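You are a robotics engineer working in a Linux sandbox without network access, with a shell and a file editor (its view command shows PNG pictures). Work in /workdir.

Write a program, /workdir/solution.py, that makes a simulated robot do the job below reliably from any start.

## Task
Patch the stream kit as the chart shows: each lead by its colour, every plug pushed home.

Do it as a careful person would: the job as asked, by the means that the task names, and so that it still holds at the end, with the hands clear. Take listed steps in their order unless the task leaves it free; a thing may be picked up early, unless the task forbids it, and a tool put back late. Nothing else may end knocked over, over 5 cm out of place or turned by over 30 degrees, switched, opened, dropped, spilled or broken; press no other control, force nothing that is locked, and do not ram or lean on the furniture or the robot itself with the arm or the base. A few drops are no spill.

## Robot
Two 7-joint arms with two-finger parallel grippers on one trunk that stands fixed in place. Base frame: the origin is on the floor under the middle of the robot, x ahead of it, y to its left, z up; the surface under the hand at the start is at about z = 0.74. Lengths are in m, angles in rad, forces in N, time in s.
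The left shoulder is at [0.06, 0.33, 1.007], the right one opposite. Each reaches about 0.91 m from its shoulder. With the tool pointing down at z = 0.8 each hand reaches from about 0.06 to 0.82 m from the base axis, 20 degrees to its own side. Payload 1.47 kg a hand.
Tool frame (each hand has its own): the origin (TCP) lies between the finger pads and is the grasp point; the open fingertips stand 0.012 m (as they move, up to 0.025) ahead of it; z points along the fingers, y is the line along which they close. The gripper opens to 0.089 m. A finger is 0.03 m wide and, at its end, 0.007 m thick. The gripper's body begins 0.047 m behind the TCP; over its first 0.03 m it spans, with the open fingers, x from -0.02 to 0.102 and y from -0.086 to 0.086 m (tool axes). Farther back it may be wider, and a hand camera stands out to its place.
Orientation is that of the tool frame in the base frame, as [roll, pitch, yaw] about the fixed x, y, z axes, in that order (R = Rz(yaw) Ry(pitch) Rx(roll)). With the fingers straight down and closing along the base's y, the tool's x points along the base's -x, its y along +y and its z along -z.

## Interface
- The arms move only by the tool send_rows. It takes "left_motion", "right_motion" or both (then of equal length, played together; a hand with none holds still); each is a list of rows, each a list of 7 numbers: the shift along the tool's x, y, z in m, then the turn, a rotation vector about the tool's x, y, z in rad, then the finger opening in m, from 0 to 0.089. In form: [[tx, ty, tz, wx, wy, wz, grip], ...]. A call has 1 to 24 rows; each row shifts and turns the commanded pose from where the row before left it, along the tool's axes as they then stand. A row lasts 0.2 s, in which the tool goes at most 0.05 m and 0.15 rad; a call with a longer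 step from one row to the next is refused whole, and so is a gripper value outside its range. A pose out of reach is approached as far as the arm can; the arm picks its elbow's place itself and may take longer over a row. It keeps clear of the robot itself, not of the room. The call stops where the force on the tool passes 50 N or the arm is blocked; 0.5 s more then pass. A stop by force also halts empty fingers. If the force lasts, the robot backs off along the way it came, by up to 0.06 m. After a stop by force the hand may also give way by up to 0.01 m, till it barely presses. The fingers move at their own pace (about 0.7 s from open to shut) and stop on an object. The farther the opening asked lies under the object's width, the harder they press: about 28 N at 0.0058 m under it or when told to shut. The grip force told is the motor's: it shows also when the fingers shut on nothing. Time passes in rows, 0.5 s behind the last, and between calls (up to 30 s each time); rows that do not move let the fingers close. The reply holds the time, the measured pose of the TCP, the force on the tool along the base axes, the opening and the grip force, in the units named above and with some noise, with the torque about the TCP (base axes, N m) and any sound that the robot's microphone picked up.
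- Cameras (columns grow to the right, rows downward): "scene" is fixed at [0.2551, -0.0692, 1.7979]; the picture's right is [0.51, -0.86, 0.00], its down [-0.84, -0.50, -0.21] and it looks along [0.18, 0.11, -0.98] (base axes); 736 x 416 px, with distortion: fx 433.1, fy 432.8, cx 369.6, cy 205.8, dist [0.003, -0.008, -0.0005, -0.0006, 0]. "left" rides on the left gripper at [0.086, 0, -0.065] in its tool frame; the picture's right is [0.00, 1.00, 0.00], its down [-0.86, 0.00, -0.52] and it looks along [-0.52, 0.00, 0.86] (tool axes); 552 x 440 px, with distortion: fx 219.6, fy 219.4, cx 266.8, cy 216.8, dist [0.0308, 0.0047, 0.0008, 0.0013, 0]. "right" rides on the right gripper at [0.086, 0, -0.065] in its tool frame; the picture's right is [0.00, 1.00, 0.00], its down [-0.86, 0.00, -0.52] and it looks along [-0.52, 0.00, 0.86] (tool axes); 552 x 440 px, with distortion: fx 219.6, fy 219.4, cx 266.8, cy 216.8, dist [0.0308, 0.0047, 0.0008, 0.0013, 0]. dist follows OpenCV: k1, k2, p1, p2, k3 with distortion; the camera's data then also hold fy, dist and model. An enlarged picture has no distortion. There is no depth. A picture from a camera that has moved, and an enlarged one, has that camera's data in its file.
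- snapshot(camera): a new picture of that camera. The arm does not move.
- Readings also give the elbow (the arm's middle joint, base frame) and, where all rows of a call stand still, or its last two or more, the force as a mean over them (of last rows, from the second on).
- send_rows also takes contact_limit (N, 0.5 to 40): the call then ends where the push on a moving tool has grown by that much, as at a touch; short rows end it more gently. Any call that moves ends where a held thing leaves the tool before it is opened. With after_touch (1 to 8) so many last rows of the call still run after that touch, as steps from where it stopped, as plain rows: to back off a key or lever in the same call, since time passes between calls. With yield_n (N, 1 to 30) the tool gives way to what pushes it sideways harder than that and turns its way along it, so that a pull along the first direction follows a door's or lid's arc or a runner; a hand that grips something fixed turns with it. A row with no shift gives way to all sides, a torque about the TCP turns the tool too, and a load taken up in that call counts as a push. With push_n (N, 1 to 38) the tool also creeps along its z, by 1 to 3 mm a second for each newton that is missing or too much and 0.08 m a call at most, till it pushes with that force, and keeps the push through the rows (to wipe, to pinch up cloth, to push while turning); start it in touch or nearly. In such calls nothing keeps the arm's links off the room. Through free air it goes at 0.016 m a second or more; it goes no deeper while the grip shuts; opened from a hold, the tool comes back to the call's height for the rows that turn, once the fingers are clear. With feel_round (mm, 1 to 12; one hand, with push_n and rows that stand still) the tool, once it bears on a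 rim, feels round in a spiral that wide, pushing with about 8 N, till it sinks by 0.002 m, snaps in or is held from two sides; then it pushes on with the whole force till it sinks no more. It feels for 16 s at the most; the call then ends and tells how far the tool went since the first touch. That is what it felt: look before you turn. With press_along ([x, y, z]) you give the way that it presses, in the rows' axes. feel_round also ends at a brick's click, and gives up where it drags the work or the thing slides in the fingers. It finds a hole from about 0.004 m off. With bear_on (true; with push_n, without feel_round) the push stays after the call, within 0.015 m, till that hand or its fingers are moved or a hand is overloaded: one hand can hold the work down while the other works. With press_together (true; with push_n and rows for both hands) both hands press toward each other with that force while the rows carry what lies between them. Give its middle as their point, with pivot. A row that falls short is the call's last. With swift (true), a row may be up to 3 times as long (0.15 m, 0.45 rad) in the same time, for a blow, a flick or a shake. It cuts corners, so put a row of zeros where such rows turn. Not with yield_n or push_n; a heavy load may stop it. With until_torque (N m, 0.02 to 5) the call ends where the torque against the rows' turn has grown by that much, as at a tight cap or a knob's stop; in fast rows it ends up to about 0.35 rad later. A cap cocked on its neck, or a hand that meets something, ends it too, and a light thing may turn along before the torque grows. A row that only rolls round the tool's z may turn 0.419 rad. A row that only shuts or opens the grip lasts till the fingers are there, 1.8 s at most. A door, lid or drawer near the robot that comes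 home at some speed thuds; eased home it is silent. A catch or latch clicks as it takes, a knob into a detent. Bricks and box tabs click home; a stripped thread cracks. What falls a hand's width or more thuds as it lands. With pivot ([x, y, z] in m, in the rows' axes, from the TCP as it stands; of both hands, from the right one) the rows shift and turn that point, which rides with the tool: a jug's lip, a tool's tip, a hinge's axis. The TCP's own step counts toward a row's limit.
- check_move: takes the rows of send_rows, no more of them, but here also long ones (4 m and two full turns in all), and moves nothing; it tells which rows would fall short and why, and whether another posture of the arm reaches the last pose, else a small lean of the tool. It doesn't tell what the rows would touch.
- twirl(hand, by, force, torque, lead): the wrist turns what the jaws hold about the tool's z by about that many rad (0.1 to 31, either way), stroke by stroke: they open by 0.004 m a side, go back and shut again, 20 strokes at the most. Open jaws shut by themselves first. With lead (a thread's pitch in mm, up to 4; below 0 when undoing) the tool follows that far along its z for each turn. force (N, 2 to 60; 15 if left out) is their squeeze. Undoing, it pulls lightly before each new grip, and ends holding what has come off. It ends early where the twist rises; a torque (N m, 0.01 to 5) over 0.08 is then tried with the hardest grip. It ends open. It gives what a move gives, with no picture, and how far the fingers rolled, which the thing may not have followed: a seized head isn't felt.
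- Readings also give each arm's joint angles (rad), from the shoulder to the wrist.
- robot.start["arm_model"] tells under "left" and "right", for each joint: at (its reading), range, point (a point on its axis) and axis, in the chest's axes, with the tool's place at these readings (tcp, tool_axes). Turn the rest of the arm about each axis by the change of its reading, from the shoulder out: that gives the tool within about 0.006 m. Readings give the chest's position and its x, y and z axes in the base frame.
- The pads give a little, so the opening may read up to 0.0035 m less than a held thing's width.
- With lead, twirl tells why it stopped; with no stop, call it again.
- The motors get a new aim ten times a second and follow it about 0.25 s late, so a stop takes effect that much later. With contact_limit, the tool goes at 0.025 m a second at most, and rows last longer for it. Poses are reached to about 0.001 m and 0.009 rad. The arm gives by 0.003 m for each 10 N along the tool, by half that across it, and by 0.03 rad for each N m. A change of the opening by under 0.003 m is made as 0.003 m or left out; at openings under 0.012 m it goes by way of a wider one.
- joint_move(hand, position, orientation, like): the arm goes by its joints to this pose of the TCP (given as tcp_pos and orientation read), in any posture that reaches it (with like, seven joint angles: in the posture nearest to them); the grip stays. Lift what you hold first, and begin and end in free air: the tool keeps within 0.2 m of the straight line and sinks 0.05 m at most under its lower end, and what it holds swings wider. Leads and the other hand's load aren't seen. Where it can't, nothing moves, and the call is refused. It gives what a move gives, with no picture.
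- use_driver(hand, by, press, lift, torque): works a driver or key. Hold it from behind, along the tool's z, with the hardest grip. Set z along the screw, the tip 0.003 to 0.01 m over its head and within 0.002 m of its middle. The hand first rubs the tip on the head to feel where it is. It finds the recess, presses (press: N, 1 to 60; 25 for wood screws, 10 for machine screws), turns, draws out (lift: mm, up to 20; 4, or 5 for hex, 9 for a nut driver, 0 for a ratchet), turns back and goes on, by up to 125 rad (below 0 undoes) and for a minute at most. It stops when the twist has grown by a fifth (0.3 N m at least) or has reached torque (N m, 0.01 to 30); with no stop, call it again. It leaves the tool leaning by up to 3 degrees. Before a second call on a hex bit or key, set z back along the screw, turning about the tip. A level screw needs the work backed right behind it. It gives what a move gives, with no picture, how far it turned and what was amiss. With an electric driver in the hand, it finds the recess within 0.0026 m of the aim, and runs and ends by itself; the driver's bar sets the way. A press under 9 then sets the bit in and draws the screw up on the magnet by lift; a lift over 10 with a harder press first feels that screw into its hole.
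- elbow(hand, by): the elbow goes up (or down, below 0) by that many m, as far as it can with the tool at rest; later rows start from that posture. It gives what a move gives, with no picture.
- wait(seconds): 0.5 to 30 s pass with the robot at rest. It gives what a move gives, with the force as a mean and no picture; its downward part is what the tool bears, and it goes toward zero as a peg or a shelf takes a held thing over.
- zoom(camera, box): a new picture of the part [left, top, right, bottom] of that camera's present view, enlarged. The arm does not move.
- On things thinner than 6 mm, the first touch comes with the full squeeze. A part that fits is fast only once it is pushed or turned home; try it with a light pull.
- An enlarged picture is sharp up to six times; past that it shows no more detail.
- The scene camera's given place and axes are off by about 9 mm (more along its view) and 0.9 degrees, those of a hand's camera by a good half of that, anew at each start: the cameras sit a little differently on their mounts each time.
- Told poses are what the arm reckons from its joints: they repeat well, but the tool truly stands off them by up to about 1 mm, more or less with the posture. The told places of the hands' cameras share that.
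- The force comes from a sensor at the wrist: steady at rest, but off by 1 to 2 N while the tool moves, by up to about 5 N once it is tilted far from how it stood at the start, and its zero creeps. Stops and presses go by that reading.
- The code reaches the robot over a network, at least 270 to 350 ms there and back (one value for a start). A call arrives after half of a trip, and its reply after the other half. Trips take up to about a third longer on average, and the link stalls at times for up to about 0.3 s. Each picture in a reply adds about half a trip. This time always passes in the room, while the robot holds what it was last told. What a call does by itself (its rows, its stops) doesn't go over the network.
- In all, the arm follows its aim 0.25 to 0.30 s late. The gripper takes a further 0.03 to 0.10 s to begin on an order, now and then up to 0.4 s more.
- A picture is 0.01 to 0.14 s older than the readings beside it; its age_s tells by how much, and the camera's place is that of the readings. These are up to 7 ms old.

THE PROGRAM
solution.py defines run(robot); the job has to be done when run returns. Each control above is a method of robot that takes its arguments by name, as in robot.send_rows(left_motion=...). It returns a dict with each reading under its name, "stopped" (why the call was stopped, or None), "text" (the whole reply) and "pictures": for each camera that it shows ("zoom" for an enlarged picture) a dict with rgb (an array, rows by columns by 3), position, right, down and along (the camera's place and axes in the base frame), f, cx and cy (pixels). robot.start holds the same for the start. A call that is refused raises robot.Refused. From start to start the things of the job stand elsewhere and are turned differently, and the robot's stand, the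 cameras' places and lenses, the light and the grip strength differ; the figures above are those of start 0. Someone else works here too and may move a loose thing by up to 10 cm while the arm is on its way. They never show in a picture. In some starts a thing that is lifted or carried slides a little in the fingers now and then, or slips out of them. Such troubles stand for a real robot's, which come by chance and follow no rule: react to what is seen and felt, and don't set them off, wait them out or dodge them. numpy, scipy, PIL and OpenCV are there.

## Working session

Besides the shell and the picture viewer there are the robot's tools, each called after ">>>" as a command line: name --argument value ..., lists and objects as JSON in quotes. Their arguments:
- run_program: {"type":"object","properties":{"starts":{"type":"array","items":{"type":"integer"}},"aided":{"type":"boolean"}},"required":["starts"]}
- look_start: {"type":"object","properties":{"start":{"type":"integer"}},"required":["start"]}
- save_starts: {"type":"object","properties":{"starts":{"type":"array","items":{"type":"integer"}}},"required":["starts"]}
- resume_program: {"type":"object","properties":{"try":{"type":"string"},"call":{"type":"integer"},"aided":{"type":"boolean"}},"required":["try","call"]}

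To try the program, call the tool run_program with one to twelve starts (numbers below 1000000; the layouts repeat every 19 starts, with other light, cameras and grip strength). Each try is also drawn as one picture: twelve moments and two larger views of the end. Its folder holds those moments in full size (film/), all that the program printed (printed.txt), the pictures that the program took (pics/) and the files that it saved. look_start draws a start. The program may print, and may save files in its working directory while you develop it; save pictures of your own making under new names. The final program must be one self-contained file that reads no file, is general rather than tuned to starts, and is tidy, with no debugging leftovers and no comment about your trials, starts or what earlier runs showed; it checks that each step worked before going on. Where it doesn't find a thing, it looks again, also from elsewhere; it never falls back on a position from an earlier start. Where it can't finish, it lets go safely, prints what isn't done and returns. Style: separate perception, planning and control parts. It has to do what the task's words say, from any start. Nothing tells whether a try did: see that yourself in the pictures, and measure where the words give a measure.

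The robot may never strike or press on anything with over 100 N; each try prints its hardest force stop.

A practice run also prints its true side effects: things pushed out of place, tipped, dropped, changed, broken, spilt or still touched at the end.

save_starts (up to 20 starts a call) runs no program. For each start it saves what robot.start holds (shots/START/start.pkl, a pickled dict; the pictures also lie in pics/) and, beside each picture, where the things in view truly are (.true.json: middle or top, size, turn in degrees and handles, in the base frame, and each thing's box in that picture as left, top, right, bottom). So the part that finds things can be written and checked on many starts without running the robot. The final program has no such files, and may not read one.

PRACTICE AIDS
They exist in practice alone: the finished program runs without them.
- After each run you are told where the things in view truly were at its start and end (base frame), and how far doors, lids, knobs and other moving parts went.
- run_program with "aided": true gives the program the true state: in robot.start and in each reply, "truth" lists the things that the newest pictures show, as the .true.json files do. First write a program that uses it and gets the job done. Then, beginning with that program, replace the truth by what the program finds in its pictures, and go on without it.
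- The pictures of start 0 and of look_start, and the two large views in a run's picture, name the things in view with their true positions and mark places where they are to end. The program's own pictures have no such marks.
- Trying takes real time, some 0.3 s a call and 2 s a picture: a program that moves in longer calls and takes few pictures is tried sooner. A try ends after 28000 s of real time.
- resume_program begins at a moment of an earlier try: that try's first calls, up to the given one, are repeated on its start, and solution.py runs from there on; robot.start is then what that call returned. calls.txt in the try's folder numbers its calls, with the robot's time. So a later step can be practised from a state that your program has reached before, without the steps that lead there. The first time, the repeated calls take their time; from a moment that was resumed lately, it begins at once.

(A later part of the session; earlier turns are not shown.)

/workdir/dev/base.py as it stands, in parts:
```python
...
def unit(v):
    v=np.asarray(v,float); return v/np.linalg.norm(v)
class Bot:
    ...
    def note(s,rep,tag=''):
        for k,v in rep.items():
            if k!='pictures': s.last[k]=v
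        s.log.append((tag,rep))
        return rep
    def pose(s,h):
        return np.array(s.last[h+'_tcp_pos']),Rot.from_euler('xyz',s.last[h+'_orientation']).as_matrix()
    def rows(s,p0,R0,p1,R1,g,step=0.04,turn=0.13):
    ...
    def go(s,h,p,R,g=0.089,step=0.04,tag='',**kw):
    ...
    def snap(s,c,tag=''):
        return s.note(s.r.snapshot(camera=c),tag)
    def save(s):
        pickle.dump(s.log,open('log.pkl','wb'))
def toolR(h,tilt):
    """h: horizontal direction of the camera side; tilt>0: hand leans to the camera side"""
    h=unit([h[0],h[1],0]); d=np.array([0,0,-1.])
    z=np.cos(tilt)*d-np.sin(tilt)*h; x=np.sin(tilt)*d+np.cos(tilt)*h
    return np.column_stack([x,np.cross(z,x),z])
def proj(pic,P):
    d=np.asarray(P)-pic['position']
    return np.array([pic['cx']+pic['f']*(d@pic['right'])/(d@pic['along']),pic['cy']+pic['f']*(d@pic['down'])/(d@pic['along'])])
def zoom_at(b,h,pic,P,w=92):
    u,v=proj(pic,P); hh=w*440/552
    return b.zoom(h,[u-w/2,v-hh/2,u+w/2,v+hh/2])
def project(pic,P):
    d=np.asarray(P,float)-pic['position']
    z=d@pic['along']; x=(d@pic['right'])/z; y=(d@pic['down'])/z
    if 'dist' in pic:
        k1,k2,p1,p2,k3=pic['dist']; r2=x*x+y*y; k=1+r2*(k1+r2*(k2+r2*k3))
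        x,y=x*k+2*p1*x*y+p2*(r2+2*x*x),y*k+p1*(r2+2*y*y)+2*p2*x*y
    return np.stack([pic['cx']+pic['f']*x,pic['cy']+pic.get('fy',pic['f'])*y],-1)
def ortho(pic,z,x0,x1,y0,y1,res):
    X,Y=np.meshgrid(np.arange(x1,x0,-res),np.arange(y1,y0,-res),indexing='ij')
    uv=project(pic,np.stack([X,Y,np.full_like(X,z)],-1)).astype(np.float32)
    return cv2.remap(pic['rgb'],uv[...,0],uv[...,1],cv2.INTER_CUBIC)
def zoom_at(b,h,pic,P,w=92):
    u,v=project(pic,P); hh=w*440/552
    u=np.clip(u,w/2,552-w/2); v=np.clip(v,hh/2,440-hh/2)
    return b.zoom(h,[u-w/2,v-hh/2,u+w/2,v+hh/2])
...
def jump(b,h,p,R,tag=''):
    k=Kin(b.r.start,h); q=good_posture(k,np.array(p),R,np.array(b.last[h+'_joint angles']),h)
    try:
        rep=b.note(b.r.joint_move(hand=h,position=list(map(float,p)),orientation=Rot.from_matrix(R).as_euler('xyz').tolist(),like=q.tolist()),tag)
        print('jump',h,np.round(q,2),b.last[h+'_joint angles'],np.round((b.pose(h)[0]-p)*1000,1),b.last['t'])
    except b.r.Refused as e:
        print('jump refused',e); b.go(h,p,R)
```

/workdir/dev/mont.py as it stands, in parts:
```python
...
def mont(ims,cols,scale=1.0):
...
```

View /workdir/v/a.png

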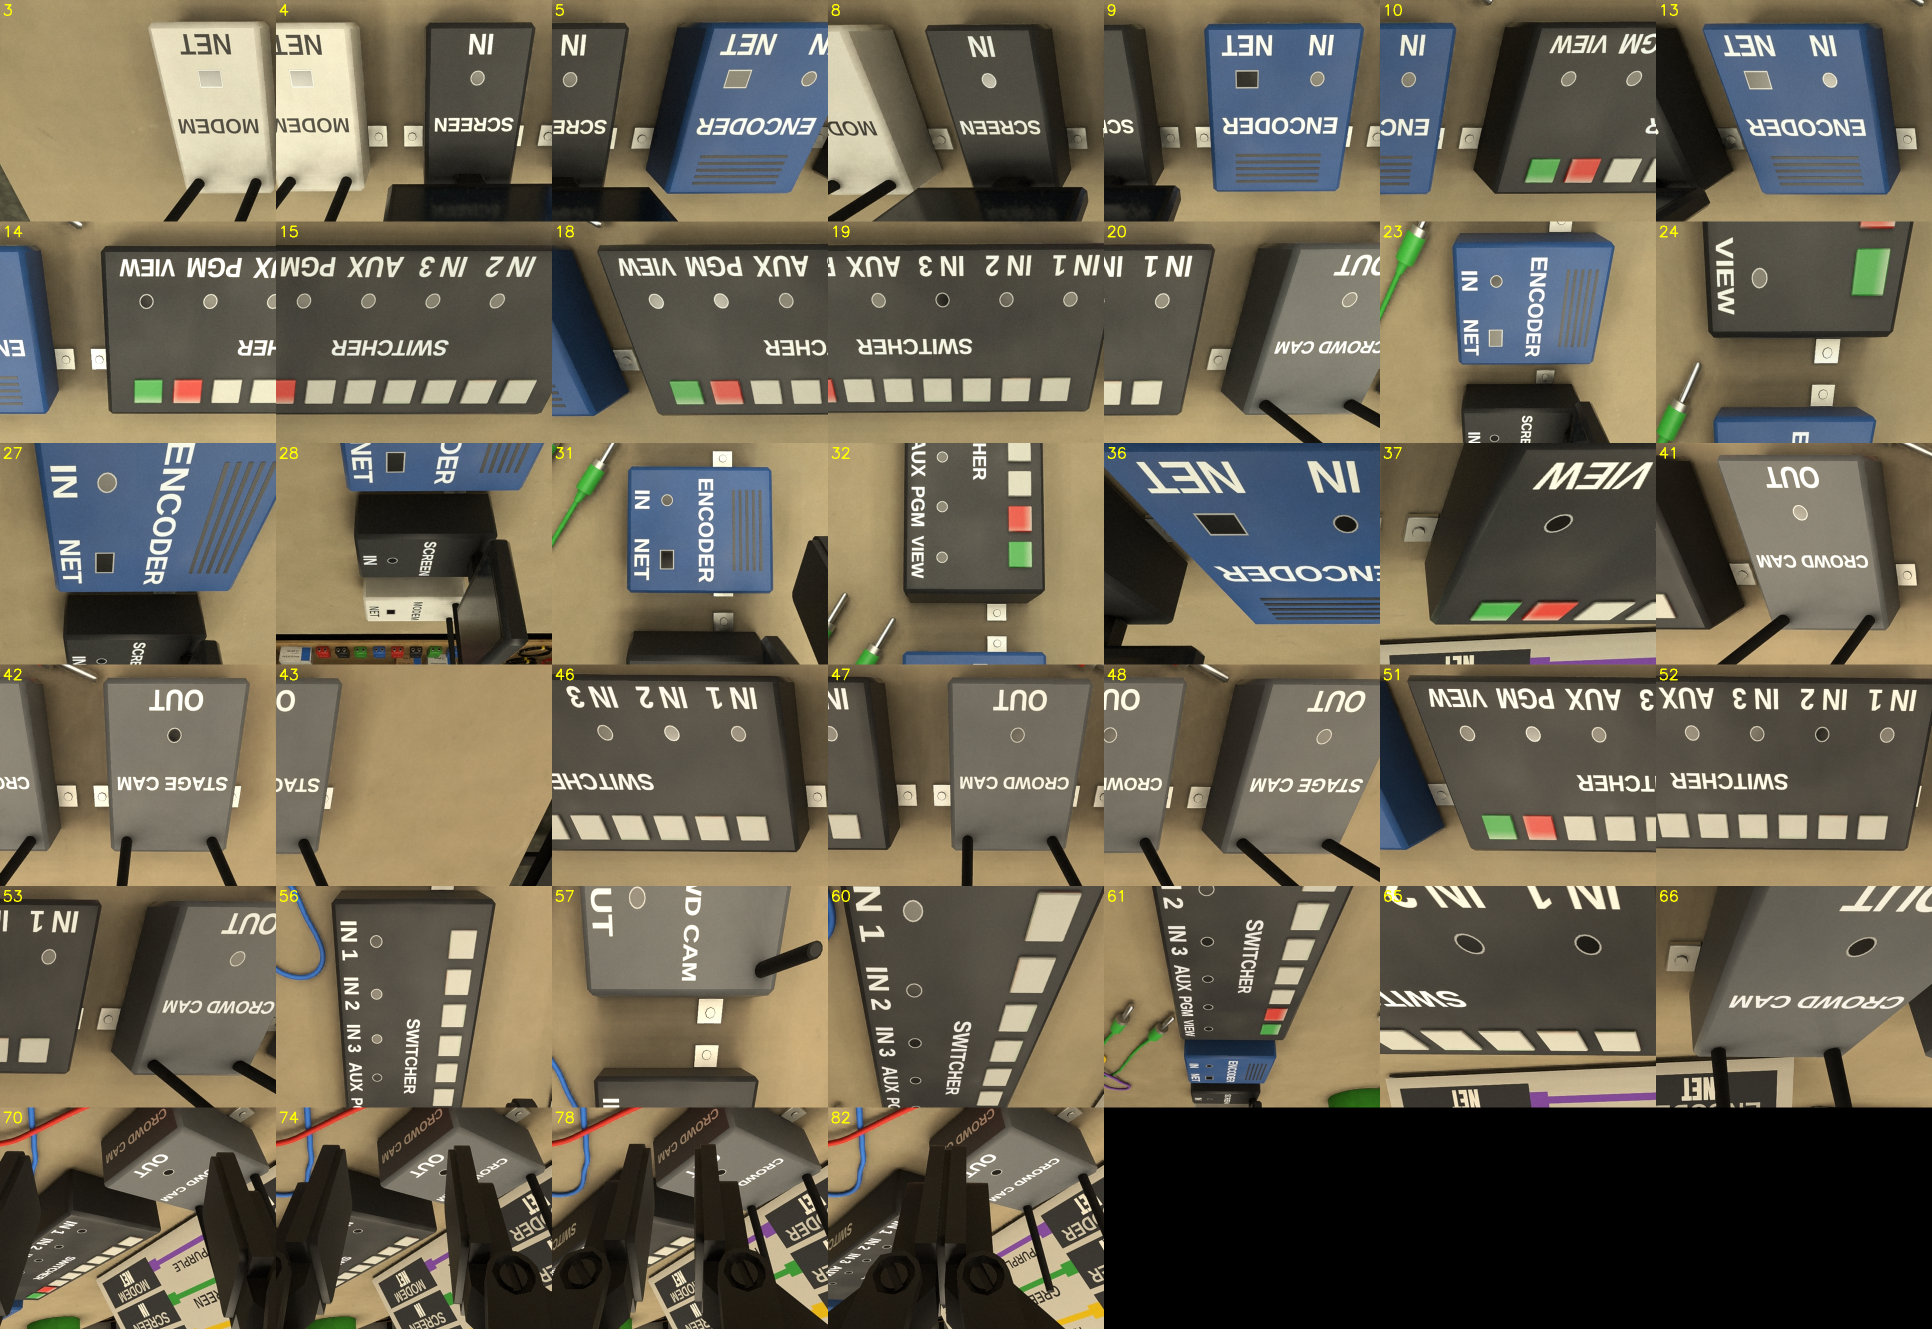

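```bash
cd /workdir; cat > dev/geo1.py <<'E'
import sys; sys.path.insert(0,'dev')
from base import *; from mont import mont
L=pickle.load(open('runs/004_start0/log.pkl','rb'))
def ray(pic,uv):
    d=pic['along']+(uv[0]-pic['cx'])/pic['f']*pic['right']+(uv[1]-pic['cy'])/pic['f']*pic['down']; return pic['position'],unit(d)
def tri(rs):
    A=sum(np.eye(3)-np.outer(d,d) for o,d in rs); b=sum((np.eye(3)-np.outer(d,d))@o for o,d in rs); return np.linalg.solve(A,b)
Z=lambda i:L[i][1]['pictures']['zoom']
idx=[i for i,(t,r) in enumerate(L) if 'zoom' in r['pictures']]
def m(i,x,y):
    k=idx.index(i); return ray(Z(i),((x-276*(k%7))*2,(y-221.5*(k//7))*2))
print('enc in',tri([m(5,809,79),m(9,1317,79),m(13,1830,80),m(31,667,500)]))
print('enc net',tri([m(5,737,79),m(9,1247,79),m(13,1758,80),m(31,667,560)]))
print('screen',tri([m(4,477,78),m(8,989,80)]))
print('view',tri([m(10,1568,79),m(14,146,301),m(18,656,301)]))
print('pgm',tri([m(10,1634,79),m(14,210,301),m(18,721,301)]))
print('crowd',tri([m(41,1800,512),m(47,1017,735),m(53,237,958)]))
print('stage',tri([m(42,174,735),m(48,1324,737)]))
ims=[ortho(Z(i),0.78,0.54,0.66,y-0.06,y+0.06,0.0002)[...,::-1] for i,y in [(3,-0.4),(9,-0.2),(14,-0.08),(42,0.36),(4,-0.31),(47,0.24)]]
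cv2.imwrite('v/a.png',mont(ims,3))
E
python3 dev/geo1.py
```

```text
enc in [ 0.56633648 -0.17512292  0.78349687]
enc net [ 0.56639285 -0.21904409  0.78350625]
screen [ 0.566393   -0.32067769  0.78143895]
view [ 0.56645211 -0.07540248  0.78232259]
pgm [ 0.56643466 -0.03530116  0.78277657]
crowd [0.5609846  0.23146657 0.78350322]
stage [0.56165135 0.3617763  0.78386303]
```

View /workdir/v/a.png

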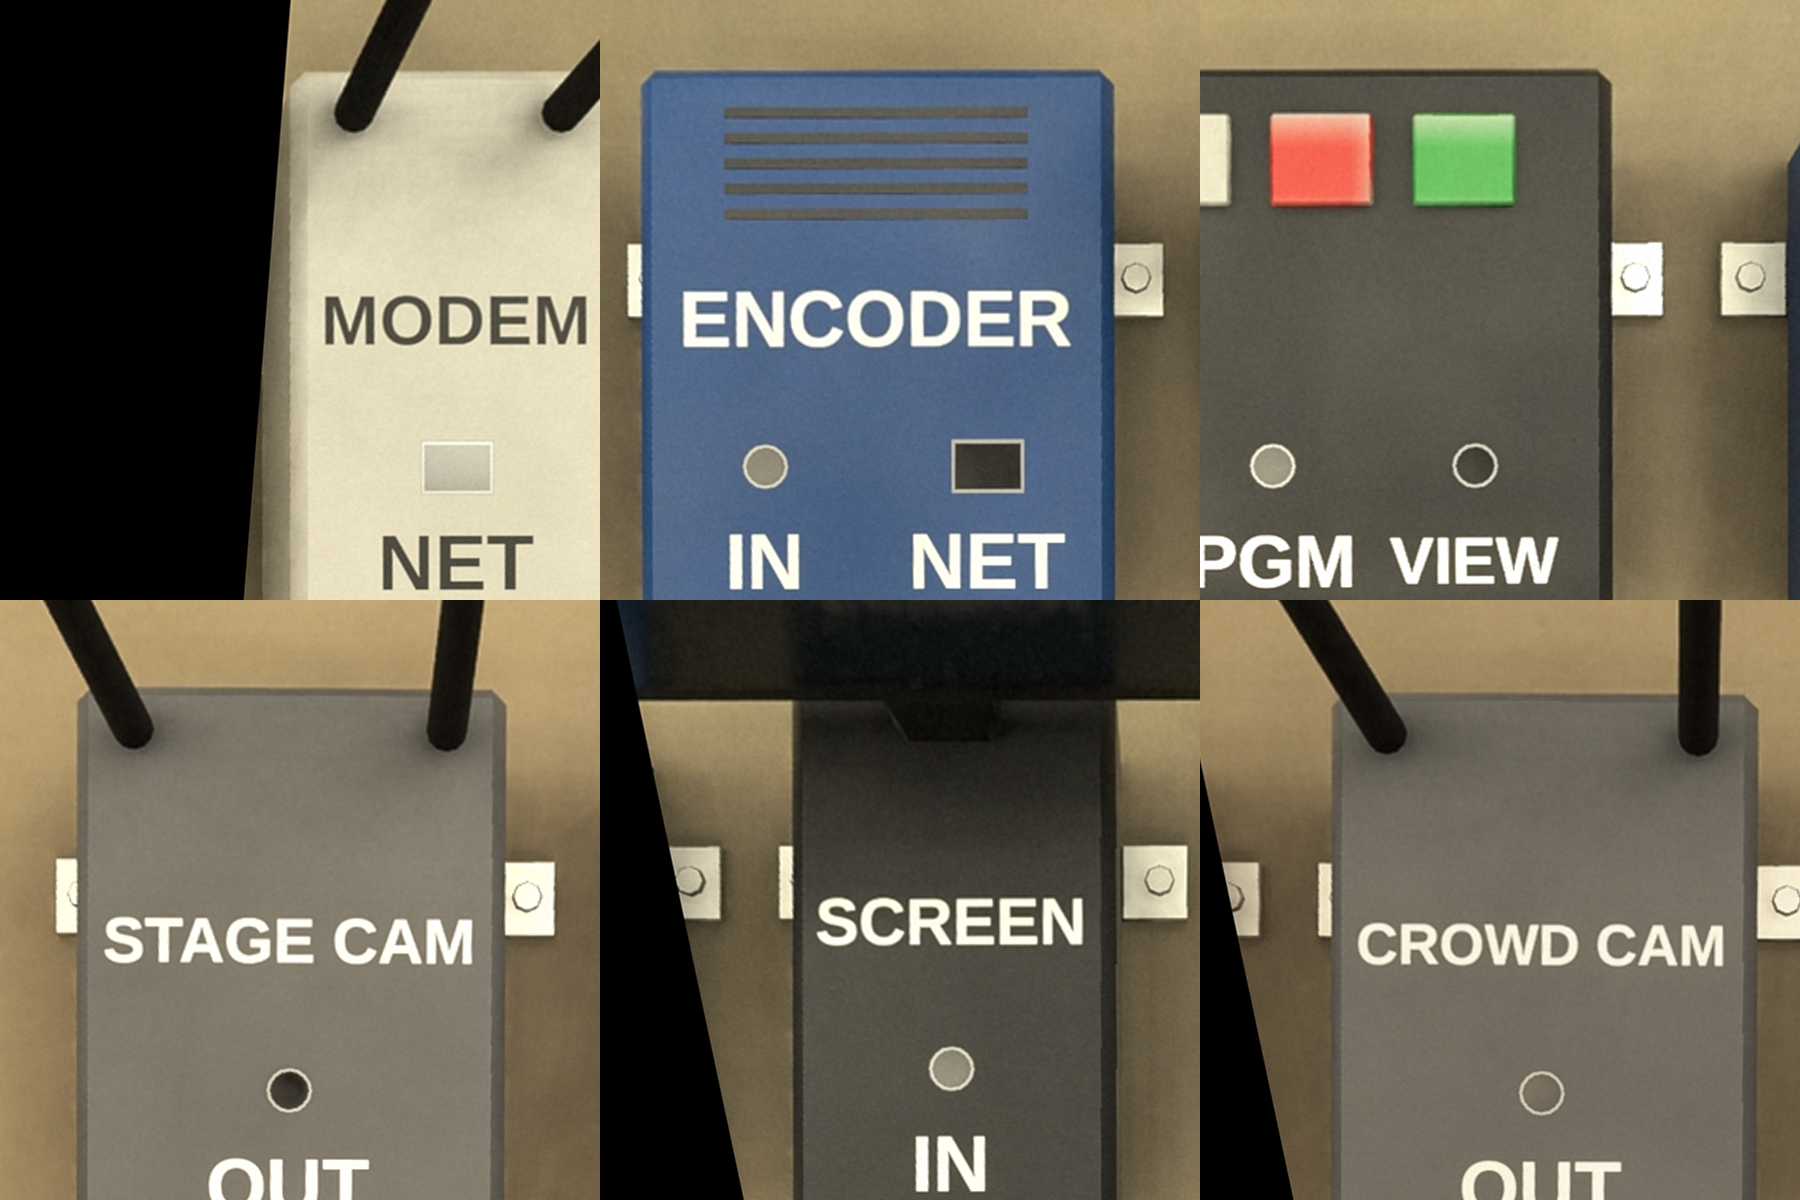

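```bash
cd /workdir; cat > dev/sock.py <<'E'
from base import *
def outline(kind):
    if kind=='round':
        a=np.arange(24)*np.pi/12; n=np.c_[np.cos(a),np.sin(a)]; return 0.00415*n,n
    hx,hy=0.0051,0.0069
    P=[];N=[]
    for s in (-1,1):
        for t in np.linspace(-0.8,0.8,7): P.append([s*hx,t*hy]);N.append([s,0])
        for t in np.linspace(-0.8,0.8,5): P.append([t*hx,s*hy]);N.append([0,s])
    return np.array(P),np.array(N,float)
def find_socket(pic,guess,kind,reach=0.01,res=0.00015):
    P,N=outline(kind)
    m=int(0.009/res); n=int(reach/res)
    g=np.arange(-n-m,n+m+1)*res
    X,Y=np.meshgrid(g+guess[0],g+guess[1],indexing='ij')
    uv=project(pic,np.stack([X,Y,np.full_like(X,guess[2])],-1)).astype(np.float32)
    gray=np.log(pic['rgb'].astype(np.float32).mean(2)+20)
    I=cv2.remap(gray,uv[...,0],uv[...,1],cv2.INTER_CUBIC,borderValue=np.nan)
    I=cv2.GaussianBlur(I,(0,0),1.0)
    def sh(p):
        M=np.float32([[1,0,m+p[1]/res],[0,1,m+p[0]/res]])
        return cv2.warpAffine(I,M,(2*n+1,2*n+1),flags=cv2.INTER_LINEAR|cv2.WARP_INVERSE_MAP)
    d=0.0008
    S=0;Lin=0
    for p,nn in zip(P,N):
        c,a,b=sh(p),sh(p+d*nn),sh(p-d*nn)
        S=S+np.tanh((c-np.maximum(a,b))/0.04); Lin=Lin+c-(a+b)/2
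    S=np.nan_to_num(S/len(P),nan=-1)+np.nan_to_num(Lin/len(P))*0.5
    i,j=np.unravel_index(np.argmax(S),S.shape)
    if min(i,j)<2 or max(i,j)>2*n-2: return None,0
    def sub(a,b,c): return 0.5*(a-c)/(a-2*b+c)
    di=sub(S[i-1,j],S[i,j],S[i+1,j]); dj=sub(S[i,j-1],S[i,j],S[i,j+1])
    return np.array([guess[0]+(i+di-n)*res,guess[1]+(j+dj-n)*res,guess[2]]),S[i,j]
E
cat > dev/geo2.py <<'E'
import sys; sys.path.insert(0,'dev')
from sock import *
from scipy.optimize import least_squares
np.set_printoptions(precision=2,suppress=True,linewidth=200)
L=pickle.load(open('runs/004_start0/log.pkl','rb'))
Y=dict(modem=-0.42,screen=-0.3207,encnet=-0.219,encin=-0.175,view=-0.0754,pgm=-0.0353,aux=0.005,in3=0.045,in2=0.085,in1=0.125,crowd=0.2315,stage=0.3618)
obs=[]
for i,(t,r) in enumerate(L):
    if 'left_tcp_pos' in r: last=r
    if 'zoom' in r['pictures'] and i<68:
        h='right' if i<38 else 'left'
        pic=r['pictures']['zoom']; p=np.array(last[h+'_tcp_pos']); R=Rot.from_euler('xyz',last[h+'_orientation']).as_matrix()
        C=np.c_[pic['right'],pic['down'],pic['along']]
        for k,y in Y.items():
            g=np.array([0.564,y,0.783]); uv=project(pic,g)
            if 20<uv[0]<530 and 20<uv[1]<420:
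                q,s=find_socket(pic,g,'rect' if k in('modem','encnet') else 'round',0.015)
                print(i,k,None if q is None else q*1000,round(s,2), (R.T@(pic['position']-p))*1000)
                if s>0.6: obs.append((h,i,k,pic['position'],C,unit(C.T@(q-pic['position']))))
names=list(Y)
def res(x,hs):
    out=[]
    for h,i,k,o,C,d in obs:
        if h not in hs: continue
        c=x[:6] if h=='left' else x[6:12]
        P=x[12+3*names.index(k):][:3]
        v=Rot.from_rotvec(c[3:]).as_matrix().T@(C.T@(P-o)-c[:3])
        out.append(np.cross(v,d)*1000)
    return np.r_[np.concatenate(out),(x-x0)*1]
x0=np.r_[np.zeros(12),np.array([[0.564,y,0.783] for y in Y.values()]).ravel()]
for hs in (['left'],['right'],['left','right']):
    r=least_squares(res,x0,args=(hs,),loss='soft_l1',f_scale=0.3)
    print(hs,r.x[:12]*1000,'rms',np.sqrt(np.mean(r.fun**2)))
    for k,P in zip(names,r.x[12:].reshape(-1,3)): print(k,P*1000)
for o,e in zip(obs,r.fun[:3*len(obs)].reshape(-1,3)): print(o[:3],e)
E
python3 dev/geo2.py
```

```text
3 modem [ 566.1  -430.43  783.  ] 0.7 [ 86.96  -0.04 -64.91]
4 modem [ 566.12 -430.44  783.  ] 0.66 [ 87.06  -0.04 -64.91]
4 screen [ 565.89 -320.78  783.  ] 1.28 [ 87.06  -0.04 -64.91]
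5 screen [ 566.   -320.77  783.  ] 1.29 [ 86.96  -0.04 -64.91]
5 encnet [ 565.87 -217.95  783.  ] 1.22 [ 86.96  -0.04 -64.91]
5 encin [ 565.73 -173.99  783.  ] 1.22 [ 86.96  -0.04 -64.91]
8 screen [ 566.69 -320.18  783.  ] 1.09 [ 87.    -0.01 -64.2 ]
9 encnet [ 566.41 -217.51  783.  ] 1.33 [ 87.    -0.01 -64.2 ]
9 encin [ 566.32 -173.63  783.  ] 1.22 [ 87.    -0.01 -64.2 ]
10 encin [ 566.31 -173.61  783.  ] 1.22 [ 87.    -0.01 -64.2 ]
10 view [566.03 -75.78 783.  ] 1.27 [ 87.    -0.01 -64.2 ]
10 pgm [565.93 -35.83 783.  ] 1.28 [ 87.    -0.01 -64.2 ]
13 encnet [ 566.79 -216.63  783.  ] 1.22 [ 86.49   0.24 -64.44]
13 encin [ 566.7  -172.78  783.  ] 1.15 [ 86.49   0.24 -64.44]
14 view [566.53 -75.03 783.  ] 1.42 [ 86.49   0.24 -64.44]
14 pgm [566.46 -35.09 783.  ] 1.3 [ 86.49   0.24 -64.44]
15 pgm [566.46 -35.07 783.  ] 1.29 [ 86.49   0.24 -64.44]
15 aux [566.33   4.91 783.  ] 1.27 [ 86.49   0.24 -64.44]
15 in3 [566.24  44.87 783.  ] 1.28 [ 86.49   0.24 -64.44]
15 in2 [566.17  84.87 783.  ] 1.27 [ 86.49   0.24 -64.44]
18 view [566.56 -75.05 783.  ] 1.25 [ 86.63  -0.66 -65.43]
18 pgm [566.44 -35.17 783.  ] 1.15 [ 86.63  -0.66 -65.43]
18 aux [566.34   4.73 783.  ] 1.27 [ 86.63  -0.66 -65.43]
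19 aux [566.35   4.77 783.  ] 1.27 [ 86.63  -0.66 -65.23]
19 in3 [566.26  44.67 783.  ] 1.44 [ 86.63  -0.66 -65.23]
19 in2 [566.18  84.6  783.  ] 1.32 [ 86.63  -0.66 -65.23]
19 in1 [566.08 124.55 783.  ] 1.28 [ 86.63  -0.66 -65.23]
20 in1 [566.07 124.56 783.  ] 1.28 [ 86.63  -0.66 -65.23]
20 crowd [565.82 239.53 783.  ] 1.19 [ 86.63  -0.66 -65.23]
23 encnet [ 566.62 -225.41  783.  ] 1.21 [ 87.11   0.12 -64.76]
23 encin [ 566.48 -181.47  783.  ] 1.26 [ 87.11   0.12 -64.76]
24 view [566.19 -83.7  783.  ] 1.28 [ 87.11   0.12 -64.76]
27 screen [ 559.42 -314.7   783.  ] 0.25 [ 86.11  -0.56 -64.56]
27 encnet [ 566.16 -228.83  783.  ] 1.39 [ 86.11  -0.56 -64.56]
27 encin [ 566.11 -184.19  783.  ] 1.24 [ 86.11  -0.56 -64.56]
28 modem [ 565.81 -429.01  783.  ] 0.14 [ 86.11  -0.56 -64.56]
28 screen [ 566.24 -333.14  783.  ] 1.35 [ 86.11  -0.56 -64.56]
31 encnet [ 566.48 -223.01  783.  ] 1.3 [ 85.82  -0.46 -64.87]
31 encin [ 566.37 -179.32  783.  ] 1.25 [ 85.82  -0.46 -64.87]
32 view [566.21 -82.09 783.  ] 1.28 [ 85.82  -0.36 -64.87]
32 pgm [566.14 -42.42 783.  ] 1.28 [ 85.82  -0.36 -64.87]
36 encnet [ 570.95 -220.12  783.  ] 1.43 [ 86.51   0.   -64.58]
36 encin [ 570.88 -174.5   783.  ] 1.5 [ 86.51   0.   -64.58]
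37 view [570.72 -73.07 783.  ] 1.57 [ 86.51   0.   -64.58]
41 crowd [560.94 231.41 783.  ] 1.19 [ 87.43   0.32 -64.03]
42 stage [561.61 361.96 783.  ] 1.37 [ 87.43   0.42 -64.03]
46 in3 [560.18  36.59 783.  ] 1.29 [ 87.3    0.89 -64.3 ]
46 in2 [560.36  76.37 783.  ] 1.22 [ 87.3    0.89 -64.3 ]
46 in1 [560.58 116.25 783.  ] 1.27 [ 87.3    0.89 -64.3 ]
47 in1 [561.45 123.95 783.  ] 0.18 [ 87.3    0.89 -64.3 ]
47 crowd [561.08 231.32 783.  ] 1.24 [ 87.3    0.89 -64.3 ]
48 stage [561.71 362.25 783.  ] 1.21 [ 87.3    0.89 -64.3 ]
51 view [560.18 -83.12 783.  ] 1.28 [ 87.19   1.26 -64.54]
51 pgm [560.38 -43.33 783.  ] 1.25 [ 87.19   1.26 -64.54]
51 aux [560.6   -3.47 783.  ] 1.27 [ 87.19   1.26 -64.54]
52 aux [560.53  -3.48 783.  ] 1.27 [ 87.19   1.26 -64.54]
52 in3 [560.76  36.46 783.  ] 1.32 [ 87.19   1.26 -64.54]
52 in2 [560.94  76.51 783.  ] 1.45 [ 87.19   1.26 -64.54]
52 in1 [561.12 116.65 783.  ] 1.3 [ 87.19   1.26 -64.54]
53 in1 [561.21 116.66 783.  ] 1.3 [ 87.19   1.26 -64.54]
53 crowd [561.79 232.6  783.  ] 1.21 [ 87.19   1.26 -64.54]
56 aux [555.39   1.11 783.  ] 1.35 [ 87.63  -0.62 -64.62]
56 in3 [555.56  41.49 783.  ] 1.29 [ 87.63  -0.62 -64.62]
56 in2 [555.8   81.77 783.  ] 1.29 [ 87.63  -0.62 -64.62]
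56 in1 [555.97 121.98 783.  ] 1.34 [ 87.63  -0.62 -64.62]
57 crowd [562.67 232.38 783.  ] 0.18 [ 87.63  -0.62 -64.62]
60 aux [556.14   1.05 783.  ] 1.39 [ 87.43  -0.68 -64.9 ]
60 in3 [556.17  41.37 783.  ] 1.45 [ 87.43  -0.68 -64.9 ]
60 in2 [556.23  81.55 783.  ] 1.37 [ 87.43  -0.68 -64.9 ]
60 in1 [556.28 121.61 783.  ] 1.26 [ 87.43  -0.68 -64.9 ]
61 encnet [ 555.74 -224.47  783.  ] 0.7 [ 87.45  -0.68 -65.04]
61 encin [ 555.8 -180.1  783. ] 0.79 [ 87.45  -0.68 -65.04]
61 view [555.93 -80.07 783.  ] 1.26 [ 87.45  -0.68 -65.04]
61 pgm [555.98 -39.34 783.  ] 1.33 [ 87.45  -0.68 -65.04]
61 aux [556.04   1.11 783.  ] 1.39 [ 87.45  -0.68 -65.04]
61 in3 [556.11  41.43 783.  ] 1.45 [ 87.45  -0.68 -65.04]
65 in2 [560.13  76.55 783.  ] 1.41 [ 86.67   1.08 -64.92]
65 in1 [560.47 116.01 783.  ] 1.5 [ 86.67   1.08 -64.92]
66 crowd [561.38 230.94 783.  ] 1.4 [ 86.67   1.08 -64.92]
['left'] [ 6.26  2.73  0.45  8.53 -2.46 -5.37 -0.    0.   -0.   -0.    0.    0.  ] rms 0.0662637833361324
modem [ 564. -420.  783.]
screen [ 564.  -320.7  783. ]
encnet [ 561.16 -219.19  783.6 ]
encin [ 561.22 -175.36  783.98]
view [561.35 -78.19 783.99]
pgm [561.39 -38.16 784.08]
aux [561.4    1.86 784.28]
in3 [561.43  41.81 784.48]
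in2 [561.43  81.66 784.47]
in1 [561.48 121.6  784.61]
crowd [561.77 236.61 784.37]
stage [562.   367.25 783.47]
['right'] [ 0.    0.    0.    0.    0.    0.   -3.76 -3.2  -4.98 -4.05 -2.41  1.59] rms 0.0885118923694423
modem [ 560.71 -432.9   791.07]
screen [ 561.83 -324.76  785.04]
encnet [ 562.11 -221.67  784.87]
encin [ 562.13 -177.54  784.83]
view [562.1  -79.43 785.14]
pgm [562.07 -39.35 785.21]
aux [561.87   0.65 785.89]
in3 [561.96  40.55 785.86]
in2 [561.98  80.46 785.85]
in1 [562.4  121.56 781.81]
crowd [561.83 235.24 785.71]
stage [564.  361.8 783. ]
['left', 'right'] [ 6.03  2.55 -0.15  6.1  -0.66 -7.54 -3.7  -4.65 -4.9  -8.29 -2.04  2.06] rms 0.1865458731886061
modem [ 560.34 -432.57  790.82]
screen [ 561.65 -324.61  784.7 ]
encnet [ 562.01 -221.54  784.01]
encin [ 561.99 -177.34  784.11]
view [562.   -79.06 784.1 ]
pgm [561.91 -38.88 784.13]
aux [561.67   1.17 784.25]
in3 [561.68  41.26 784.31]
in2 [561.66  81.25 784.34]
in1 [561.57 121.29 784.32]
crowd [561.69 236.55 784.23]
stage [561.74 367.17 784.06]
('right', 3, 'modem') [0.01 0.01 0.  ]
('right', 4, 'modem') [-0.01 -0.01 -0.  ]
('right', 4, 'screen') [ 0.28 -0.03 -0.07]
('right', 5, 'screen') [ 0.17 -0.04 -0.05]
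('right', 5, 'encnet') [ 0.23  0.26 -0.05]
('right', 5, 'encin') [ 0.21  0.15 -0.13]
('right', 8, 'screen') [-0.12  0.27  0.06]
('right', 9, 'encnet') [0.12 0.09 0.04]
('right', 9, 'encin') [ 0.08 -0.02 -0.03]
('right', 10, 'encin') [ 0.09 -0.   -0.02]
('right', 10, 'view') [ 0.1  -0.04 -0.09]
('right', 10, 'pgm') [ 0.02 -0.14 -0.08]
('right', 13, 'encnet') [0.08 0.15 0.12]
('right', 13, 'encin') [0.05 0.12 0.07]
('right', 14, 'view') [-0.03  0.07  0.03]
('right', 14, 'pgm') [-0.16 -0.01  0.03]
('right', 15, 'pgm') [-0.16  0.01  0.04]
('right', 15, 'aux') [-0.33 -0.01  0.13]
('right', 15, 'in3') [-0.31 -0.07  0.16]
('right', 15, 'in2') [-0.33 -0.04  0.25]
('right', 18, 'view') [ 0.29 -0.54 -0.04]
('right', 18, 'pgm') [ 0.24 -0.61 -0.14]
('right', 18, 'aux') [ 0.03 -0.54 -0.21]
('right', 19, 'aux') [ 0.03 -0.5  -0.2 ]
('right', 19, 'in3') [ 0.03 -0.54 -0.22]
('right', 19, 'in2') [-0.01 -0.47 -0.19]
('right', 19, 'in1') [-0.11 -0.43 -0.15]
('right', 20, 'in1') [-0.1  -0.43 -0.15]
('right', 20, 'crowd') [-0.05 -0.31 -0.09]
('right', 23, 'encnet') [-0.11  0.48  0.05]
('right', 23, 'encin') [0.08 0.46 0.12]
('right', 24, 'view') [-0.01  0.33  0.26]
('right', 27, 'encnet') [-0.2   0.16  0.07]
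('right', 27, 'encin') [-0.12  0.2   0.14]
('right', 28, 'screen') [-0.19  0.33  0.05]
('right', 31, 'encnet') [-0.32  0.22 -0.06]
('right', 31, 'encin') [-0.    0.21 -0.02]
('right', 32, 'view') [0.3  0.2  0.04]
('right', 32, 'pgm') [0.15 0.27 0.11]
('right', 36, 'encnet') [ 0.01 -0.02 -0.  ]
('right', 36, 'encin') [ 0.   -0.12 -0.05]
('right', 37, 'view') [-0.14 -0.4  -0.09]
('left', 41, 'crowd') [-0.68  0.01 -0.36]
('left', 42, 'stage') [-0.52 -0.02  0.04]
('left', 46, 'in3') [-0.27  0.08 -0.19]
('left', 46, 'in2') [-0.24  0.09 -0.11]
('left', 46, 'in1') [-0.29  0.07 -0.09]
('left', 47, 'crowd') [ 0.06 -0.03 -0.02]
('left', 48, 'stage') [ 0.27  0.07 -0.18]
('left', 51, 'view') [0.08 0.43 0.25]
('left', 51, 'pgm') [0.07 0.37 0.2 ]
('left', 51, 'aux') [-0.1   0.43  0.16]
('left', 52, 'aux') [-0.04  0.41  0.17]
('left', 52, 'in3') [0.02 0.36 0.16]
('left', 52, 'in2') [0.08 0.44 0.19]
('left', 52, 'in1') [0.09 0.47 0.18]
('left', 53, 'in1') [-0.    0.46  0.2 ]
('left', 53, 'crowd') [0.23 0.62 0.07]
('left', 56, 'aux') [-0.05 -0.12  0.02]
('left', 56, 'in3') [-0.04 -0.21  0.  ]
('left', 56, 'in2') [ 0.02 -0.21 -0.02]
('left', 56, 'in1') [ 0.02 -0.19 -0.05]
('left', 60, 'aux') [ 0.03 -0.05 -0.01]
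('left', 60, 'in3') [ 0.03 -0.13 -0.04]
('left', 60, 'in2') [ 0.06 -0.15 -0.07]
('left', 60, 'in1') [ 0.02 -0.11 -0.07]
('left', 61, 'encnet') [ 0.2  -0.19  0.02]
('left', 61, 'encin') [-0.01 -0.23  0.01]
('left', 61, 'view') [-0.06 -0.38 -0.02]
('left', 61, 'pgm') [-0.03 -0.35 -0.04]
('left', 61, 'aux') [ 0.07 -0.14 -0.03]
('left', 61, 'in3') [ 0.08 -0.19 -0.06]
('left', 65, 'in2') [ 0.09 -0.17 -0.03]
('left', 65, 'in1') [ 0.05 -0.11 -0.04]
('left', 66, 'crowd') [ 0.15  0.13 -0.04]
```

```bash
cd /workdir; cat >> dev/base.py <<'E'
CAL0=dict(left=np.array([6.03,2.55,-0.15,6.1,-0.66,-7.54])/1000,right=np.array([-3.7,-4.65,-4.9,-8.29,-2.04,2.06])/1000)
def fix(pic,c):
    C=np.c_[pic['right'],pic['down'],pic['along']]; q=dict(pic)
    q['position']=pic['position']+C@c[:3]; C=C@Rot.from_rotvec(c[3:]).as_matrix()
    q['right'],q['down'],q['along']=C.T
    return q
def plane_view(pic,o,a,b,ra,rb,res):
    A,B=np.meshgrid(np.arange(ra[0],ra[1],res),np.arange(rb[0],rb[1],res))
    uv=project(pic,np.asarray(o)+A[...,None]*np.asarray(a)+B[...,None]*np.asarray(b)).astype(np.float32)
    return cv2.remap(pic['rgb'],uv[...,0],uv[...,1],cv2.INTER_CUBIC)
def grid(im,step,res):
    im=np.ascontiguousarray(im); n=step/res
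    for k in range(int(im.shape[1]/n)+1): cv2.line(im,(int(k*n),0),(int(k*n),im.shape[0]),(255,255,255) if k%2==0 else (0,0,0),1)
    for k in range(int(im.shape[0]/n)+1): cv2.line(im,(0,int(k*n)),(im.shape[1],int(k*n)),(255,255,255) if k%2==0 else (0,0,0),1)
    return im
E
cat > solution.py <<'E'
import sys; sys.path.insert(0,'/workdir/dev')
from base import *
def run(robot):
    b=Bot(robot)
    try:
      for P,az in [([0.461,-0.13,0.7475],58),([0.336,-0.197,0.7475],97)]:
        P=np.array(P); h=np.array([np.cos(np.radians(az)),np.sin(np.radians(az)),0])
        R=toolR(h,0)
        jump(b,'right',P-0.086*h+[0,0,0.16],R)
        b.go('right',P-0.086*h+[0,0,0.08],R)
        pic=b.snap('right')['pictures']['right']; zoom_at(b,'right',pic,P,160)
        b.go('right',P-0.086*h+[0,0,0.16],R)
      # look at the left hand from the side with the right camera
      jump(b,'right',[0.45,-0.15,0.92],toolR([0,-1],1.0))
      for g in [0.089,0.035,0.015]:
        jump(b,'left',[0.42,0.10,0.90],toolR([-1,0],0)) if g>0.08 else 0
        b.note(robot.send_rows(left_motion=[[0,0,0,0,0,0,g]]*3))
        pic=b.snap('right')['pictures']['right']; zoom_at(b,'right',pic,[0.4,0.1,0.95],220)
      b.go('left',[0.42,0.10,0.90],toolR([0,-1],0),0.015)
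      for g in [0.015,0.025,0.035,0.089]:
        b.note(robot.send_rows(left_motion=[[0,0,0,0,0,0,g]]*3))
        pic=b.snap('right')['pictures']['right']; zoom_at(b,'right',pic,[0.42,0.1,0.95],220)
    finally:
      b.save()
E
```

```text
(no output)
```

>>> run_program --starts '[0]' --aided true

```text
start 0: the program ran to its end; ended at 40 s after 34 calls; force stops 0; side effects: none; picture: runs/005_start0/film.png
truly, at the start (base frame, m): red lead middle [0.439, 0.171, 0.745]; red plug middle [0.478, 0.304, 0.747], turned -26.0 degrees; red plug middle [0.519, 0.283, 0.747], turned -24.0 degrees; blue lead middle [0.459, 0.162, 0.744]; blue plug middle [0.369, 0.271, 0.748], turned -57.0 degrees; blue plug middle [0.41, 0.288, 0.748], turned -62.0 degrees; yellow lead middle [0.381, -0.182, 0.744]; yellow plug middle [0.362, -0.045, 0.747], turned 180.0 degrees; yellow plug middle [0.407, -0.048, 0.747], turned 177.0 degrees; green lead middle [0.412, -0.257, 0.744]; green plug middle [0.461, -0.13, 0.748], turned 162.0 degrees; green plug middle [0.503, -0.152, 0.747], turned 3.0 degrees; purple lead middle [0.371, -0.319, 0.745]; purple plug middle [0.336, -0.197, 0.747], turned -6.0 degrees; purple plug middle [0.359, -0.191, 0.752], turned -100.0 degrees
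truly, at the end (base frame, m): red lead middle [0.439, 0.171, 0.745]; red plug middle [0.478, 0.304, 0.747], turned -26.0 degrees; red plug middle [0.519, 0.283, 0.747], turned -24.0 degrees; blue lead middle [0.459, 0.162, 0.744]; blue plug middle [0.369, 0.271, 0.748], turned -57.0 degrees; blue plug middle [0.41, 0.288, 0.748], turned -62.0 degrees; yellow lead middle [0.381, -0.182, 0.744]; yellow plug middle [0.362, -0.045, 0.747], turned 180.0 degrees; yellow plug middle [0.407, -0.048, 0.747], turned 177.0 degrees; green lead middle [0.412, -0.257, 0.744]; green plug middle [0.461, -0.13, 0.748], turned 162.0 degrees; green plug middle [0.503, -0.152, 0.747], turned 3.0 degrees; purple lead middle [0.371, -0.319, 0.745]; purple plug middle [0.336, -0.197, 0.747], turned -6.0 degrees; purple plug middle [0.359, -0.191, 0.752], turned -100.0 degrees; patch chart middle [0.829, 0.091, 0.873], turned -84.0 degrees
jump right [ 0.43 -0.23 -0.08  2.47 -0.02  0.91 -0.65] [0.433, -0.234, -0.087, 2.468, -0.026, 0.904, -0.644] [ 0.2 -0.1 -0.4] 3.3
 right err [-0.9 -0.2  0.3] [-0.001  0.005  0.007] [0.433, -0.061, -0.091, 2.56, -0.009, 0.648, -0.668] [-0.3, -0.1, 0.1] 0.0889 4.6
 right err [ 0.1 -0.1 -0. ] [ 0.002 -0.006 -0.004] [0.426, -0.237, -0.08, 2.471, -0.024, 0.901, -0.648] [-0.4, 0.0, -0.4] 0.0889 6.8
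jump right [ 0.   -0.57  0.16  2.73  0.1   0.98 -1.62] [0.009, -0.574, 0.152, 2.735, 0.103, 0.977, -1.616] [-0.5 -0.  -0.5] 9.0
 right err [ 0.4 -0.   0.4] [-0.002 -0.001  0.   ] [0.014, -0.367, 0.169, 2.85, 0.098, 0.656, -1.599] [0.1, 0.0, 0.2] 0.0889 10.3
 right err [0.1 0.6 0.3] [-0.002 -0.004  0.   ] [0.026, -0.574, 0.138, 2.733, 0.089, 0.976, -1.599] [0.2, 0.0, 0.3] 0.0889 12.4
jump right [ 0.16 -0.01 -0.16  2.43  1.17  1.15  0.82] [0.061, -0.014, -0.059, 2.423, 1.166, 1.155, 0.82] [ 0.6 -0.1  0.6] 16.3
jump left [ 0.28 -0.06  0.29  2.31  0.02  0.89 -2.59] [0.326, -0.056, 0.243, 2.306, 0.012, 0.892, -2.578] [-0.4 -0.4  0.2] 18.1
 left err [0.1 0.  0.1] [-0.002  0.002  0.002] [0.281, -0.056, 0.283, 2.306, 0.023, 0.892, -1.019] [0.5, 0.2, 0.1] 0.0148 29.4
```

```bash
cd /workdir; cat > dev/geo3.py <<'E'
import sys; sys.path.insert(0,'dev')
from sock import *; from mont import mont
L=pickle.load(open('runs/005_start0/log.pkl','rb'))
Z=[fix(r['pictures']['zoom'],CAL0['right']) for t,r in L if 'zoom' in r['pictures']]
S=[fix(r['pictures']['right'],CAL0['right']) for t,r in L if 'right' in r['pictures']]
ims=[]
for z,(P,az) in zip(Z,[([0.461,-0.13,0.7475],58),([0.336,-0.197,0.7475],97)]):
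    h=np.array([np.cos(np.radians(az)),np.sin(np.radians(az)),0]); print(z['position'])
    ims.append(grid(plane_view(z,P,h,np.cross(h,[0,0,1]),(-0.045,0.045),(-0.015,0.015),0.00005)[...,::-1],0.005,0.00005))
cv2.imwrite('v/a.png',mont(ims,1))
ims=[]
for z in Z[2:5]+S[4:5]+Z[5:]+S[5:6]:
    ims.append(grid((255*(plane_view(z,[0.42,0.1,0.9],[1,0,0],[0,0,-1],(-0.12,0.1),(-0.18,0.04),0.0004)[...,::-1]/255)**0.6).astype(np.uint8),0.02,0.0004))
print(z['position'])
cv2.imwrite('v/b.png',mont(ims,3))
E
python3 dev/geo3.py
```

```text
[ 0.4600639  -0.1223135   0.89379142]
[ 0.33103148 -0.19098672  0.89398637]
[ 0.4533049  -0.25611861  0.87808223]
```

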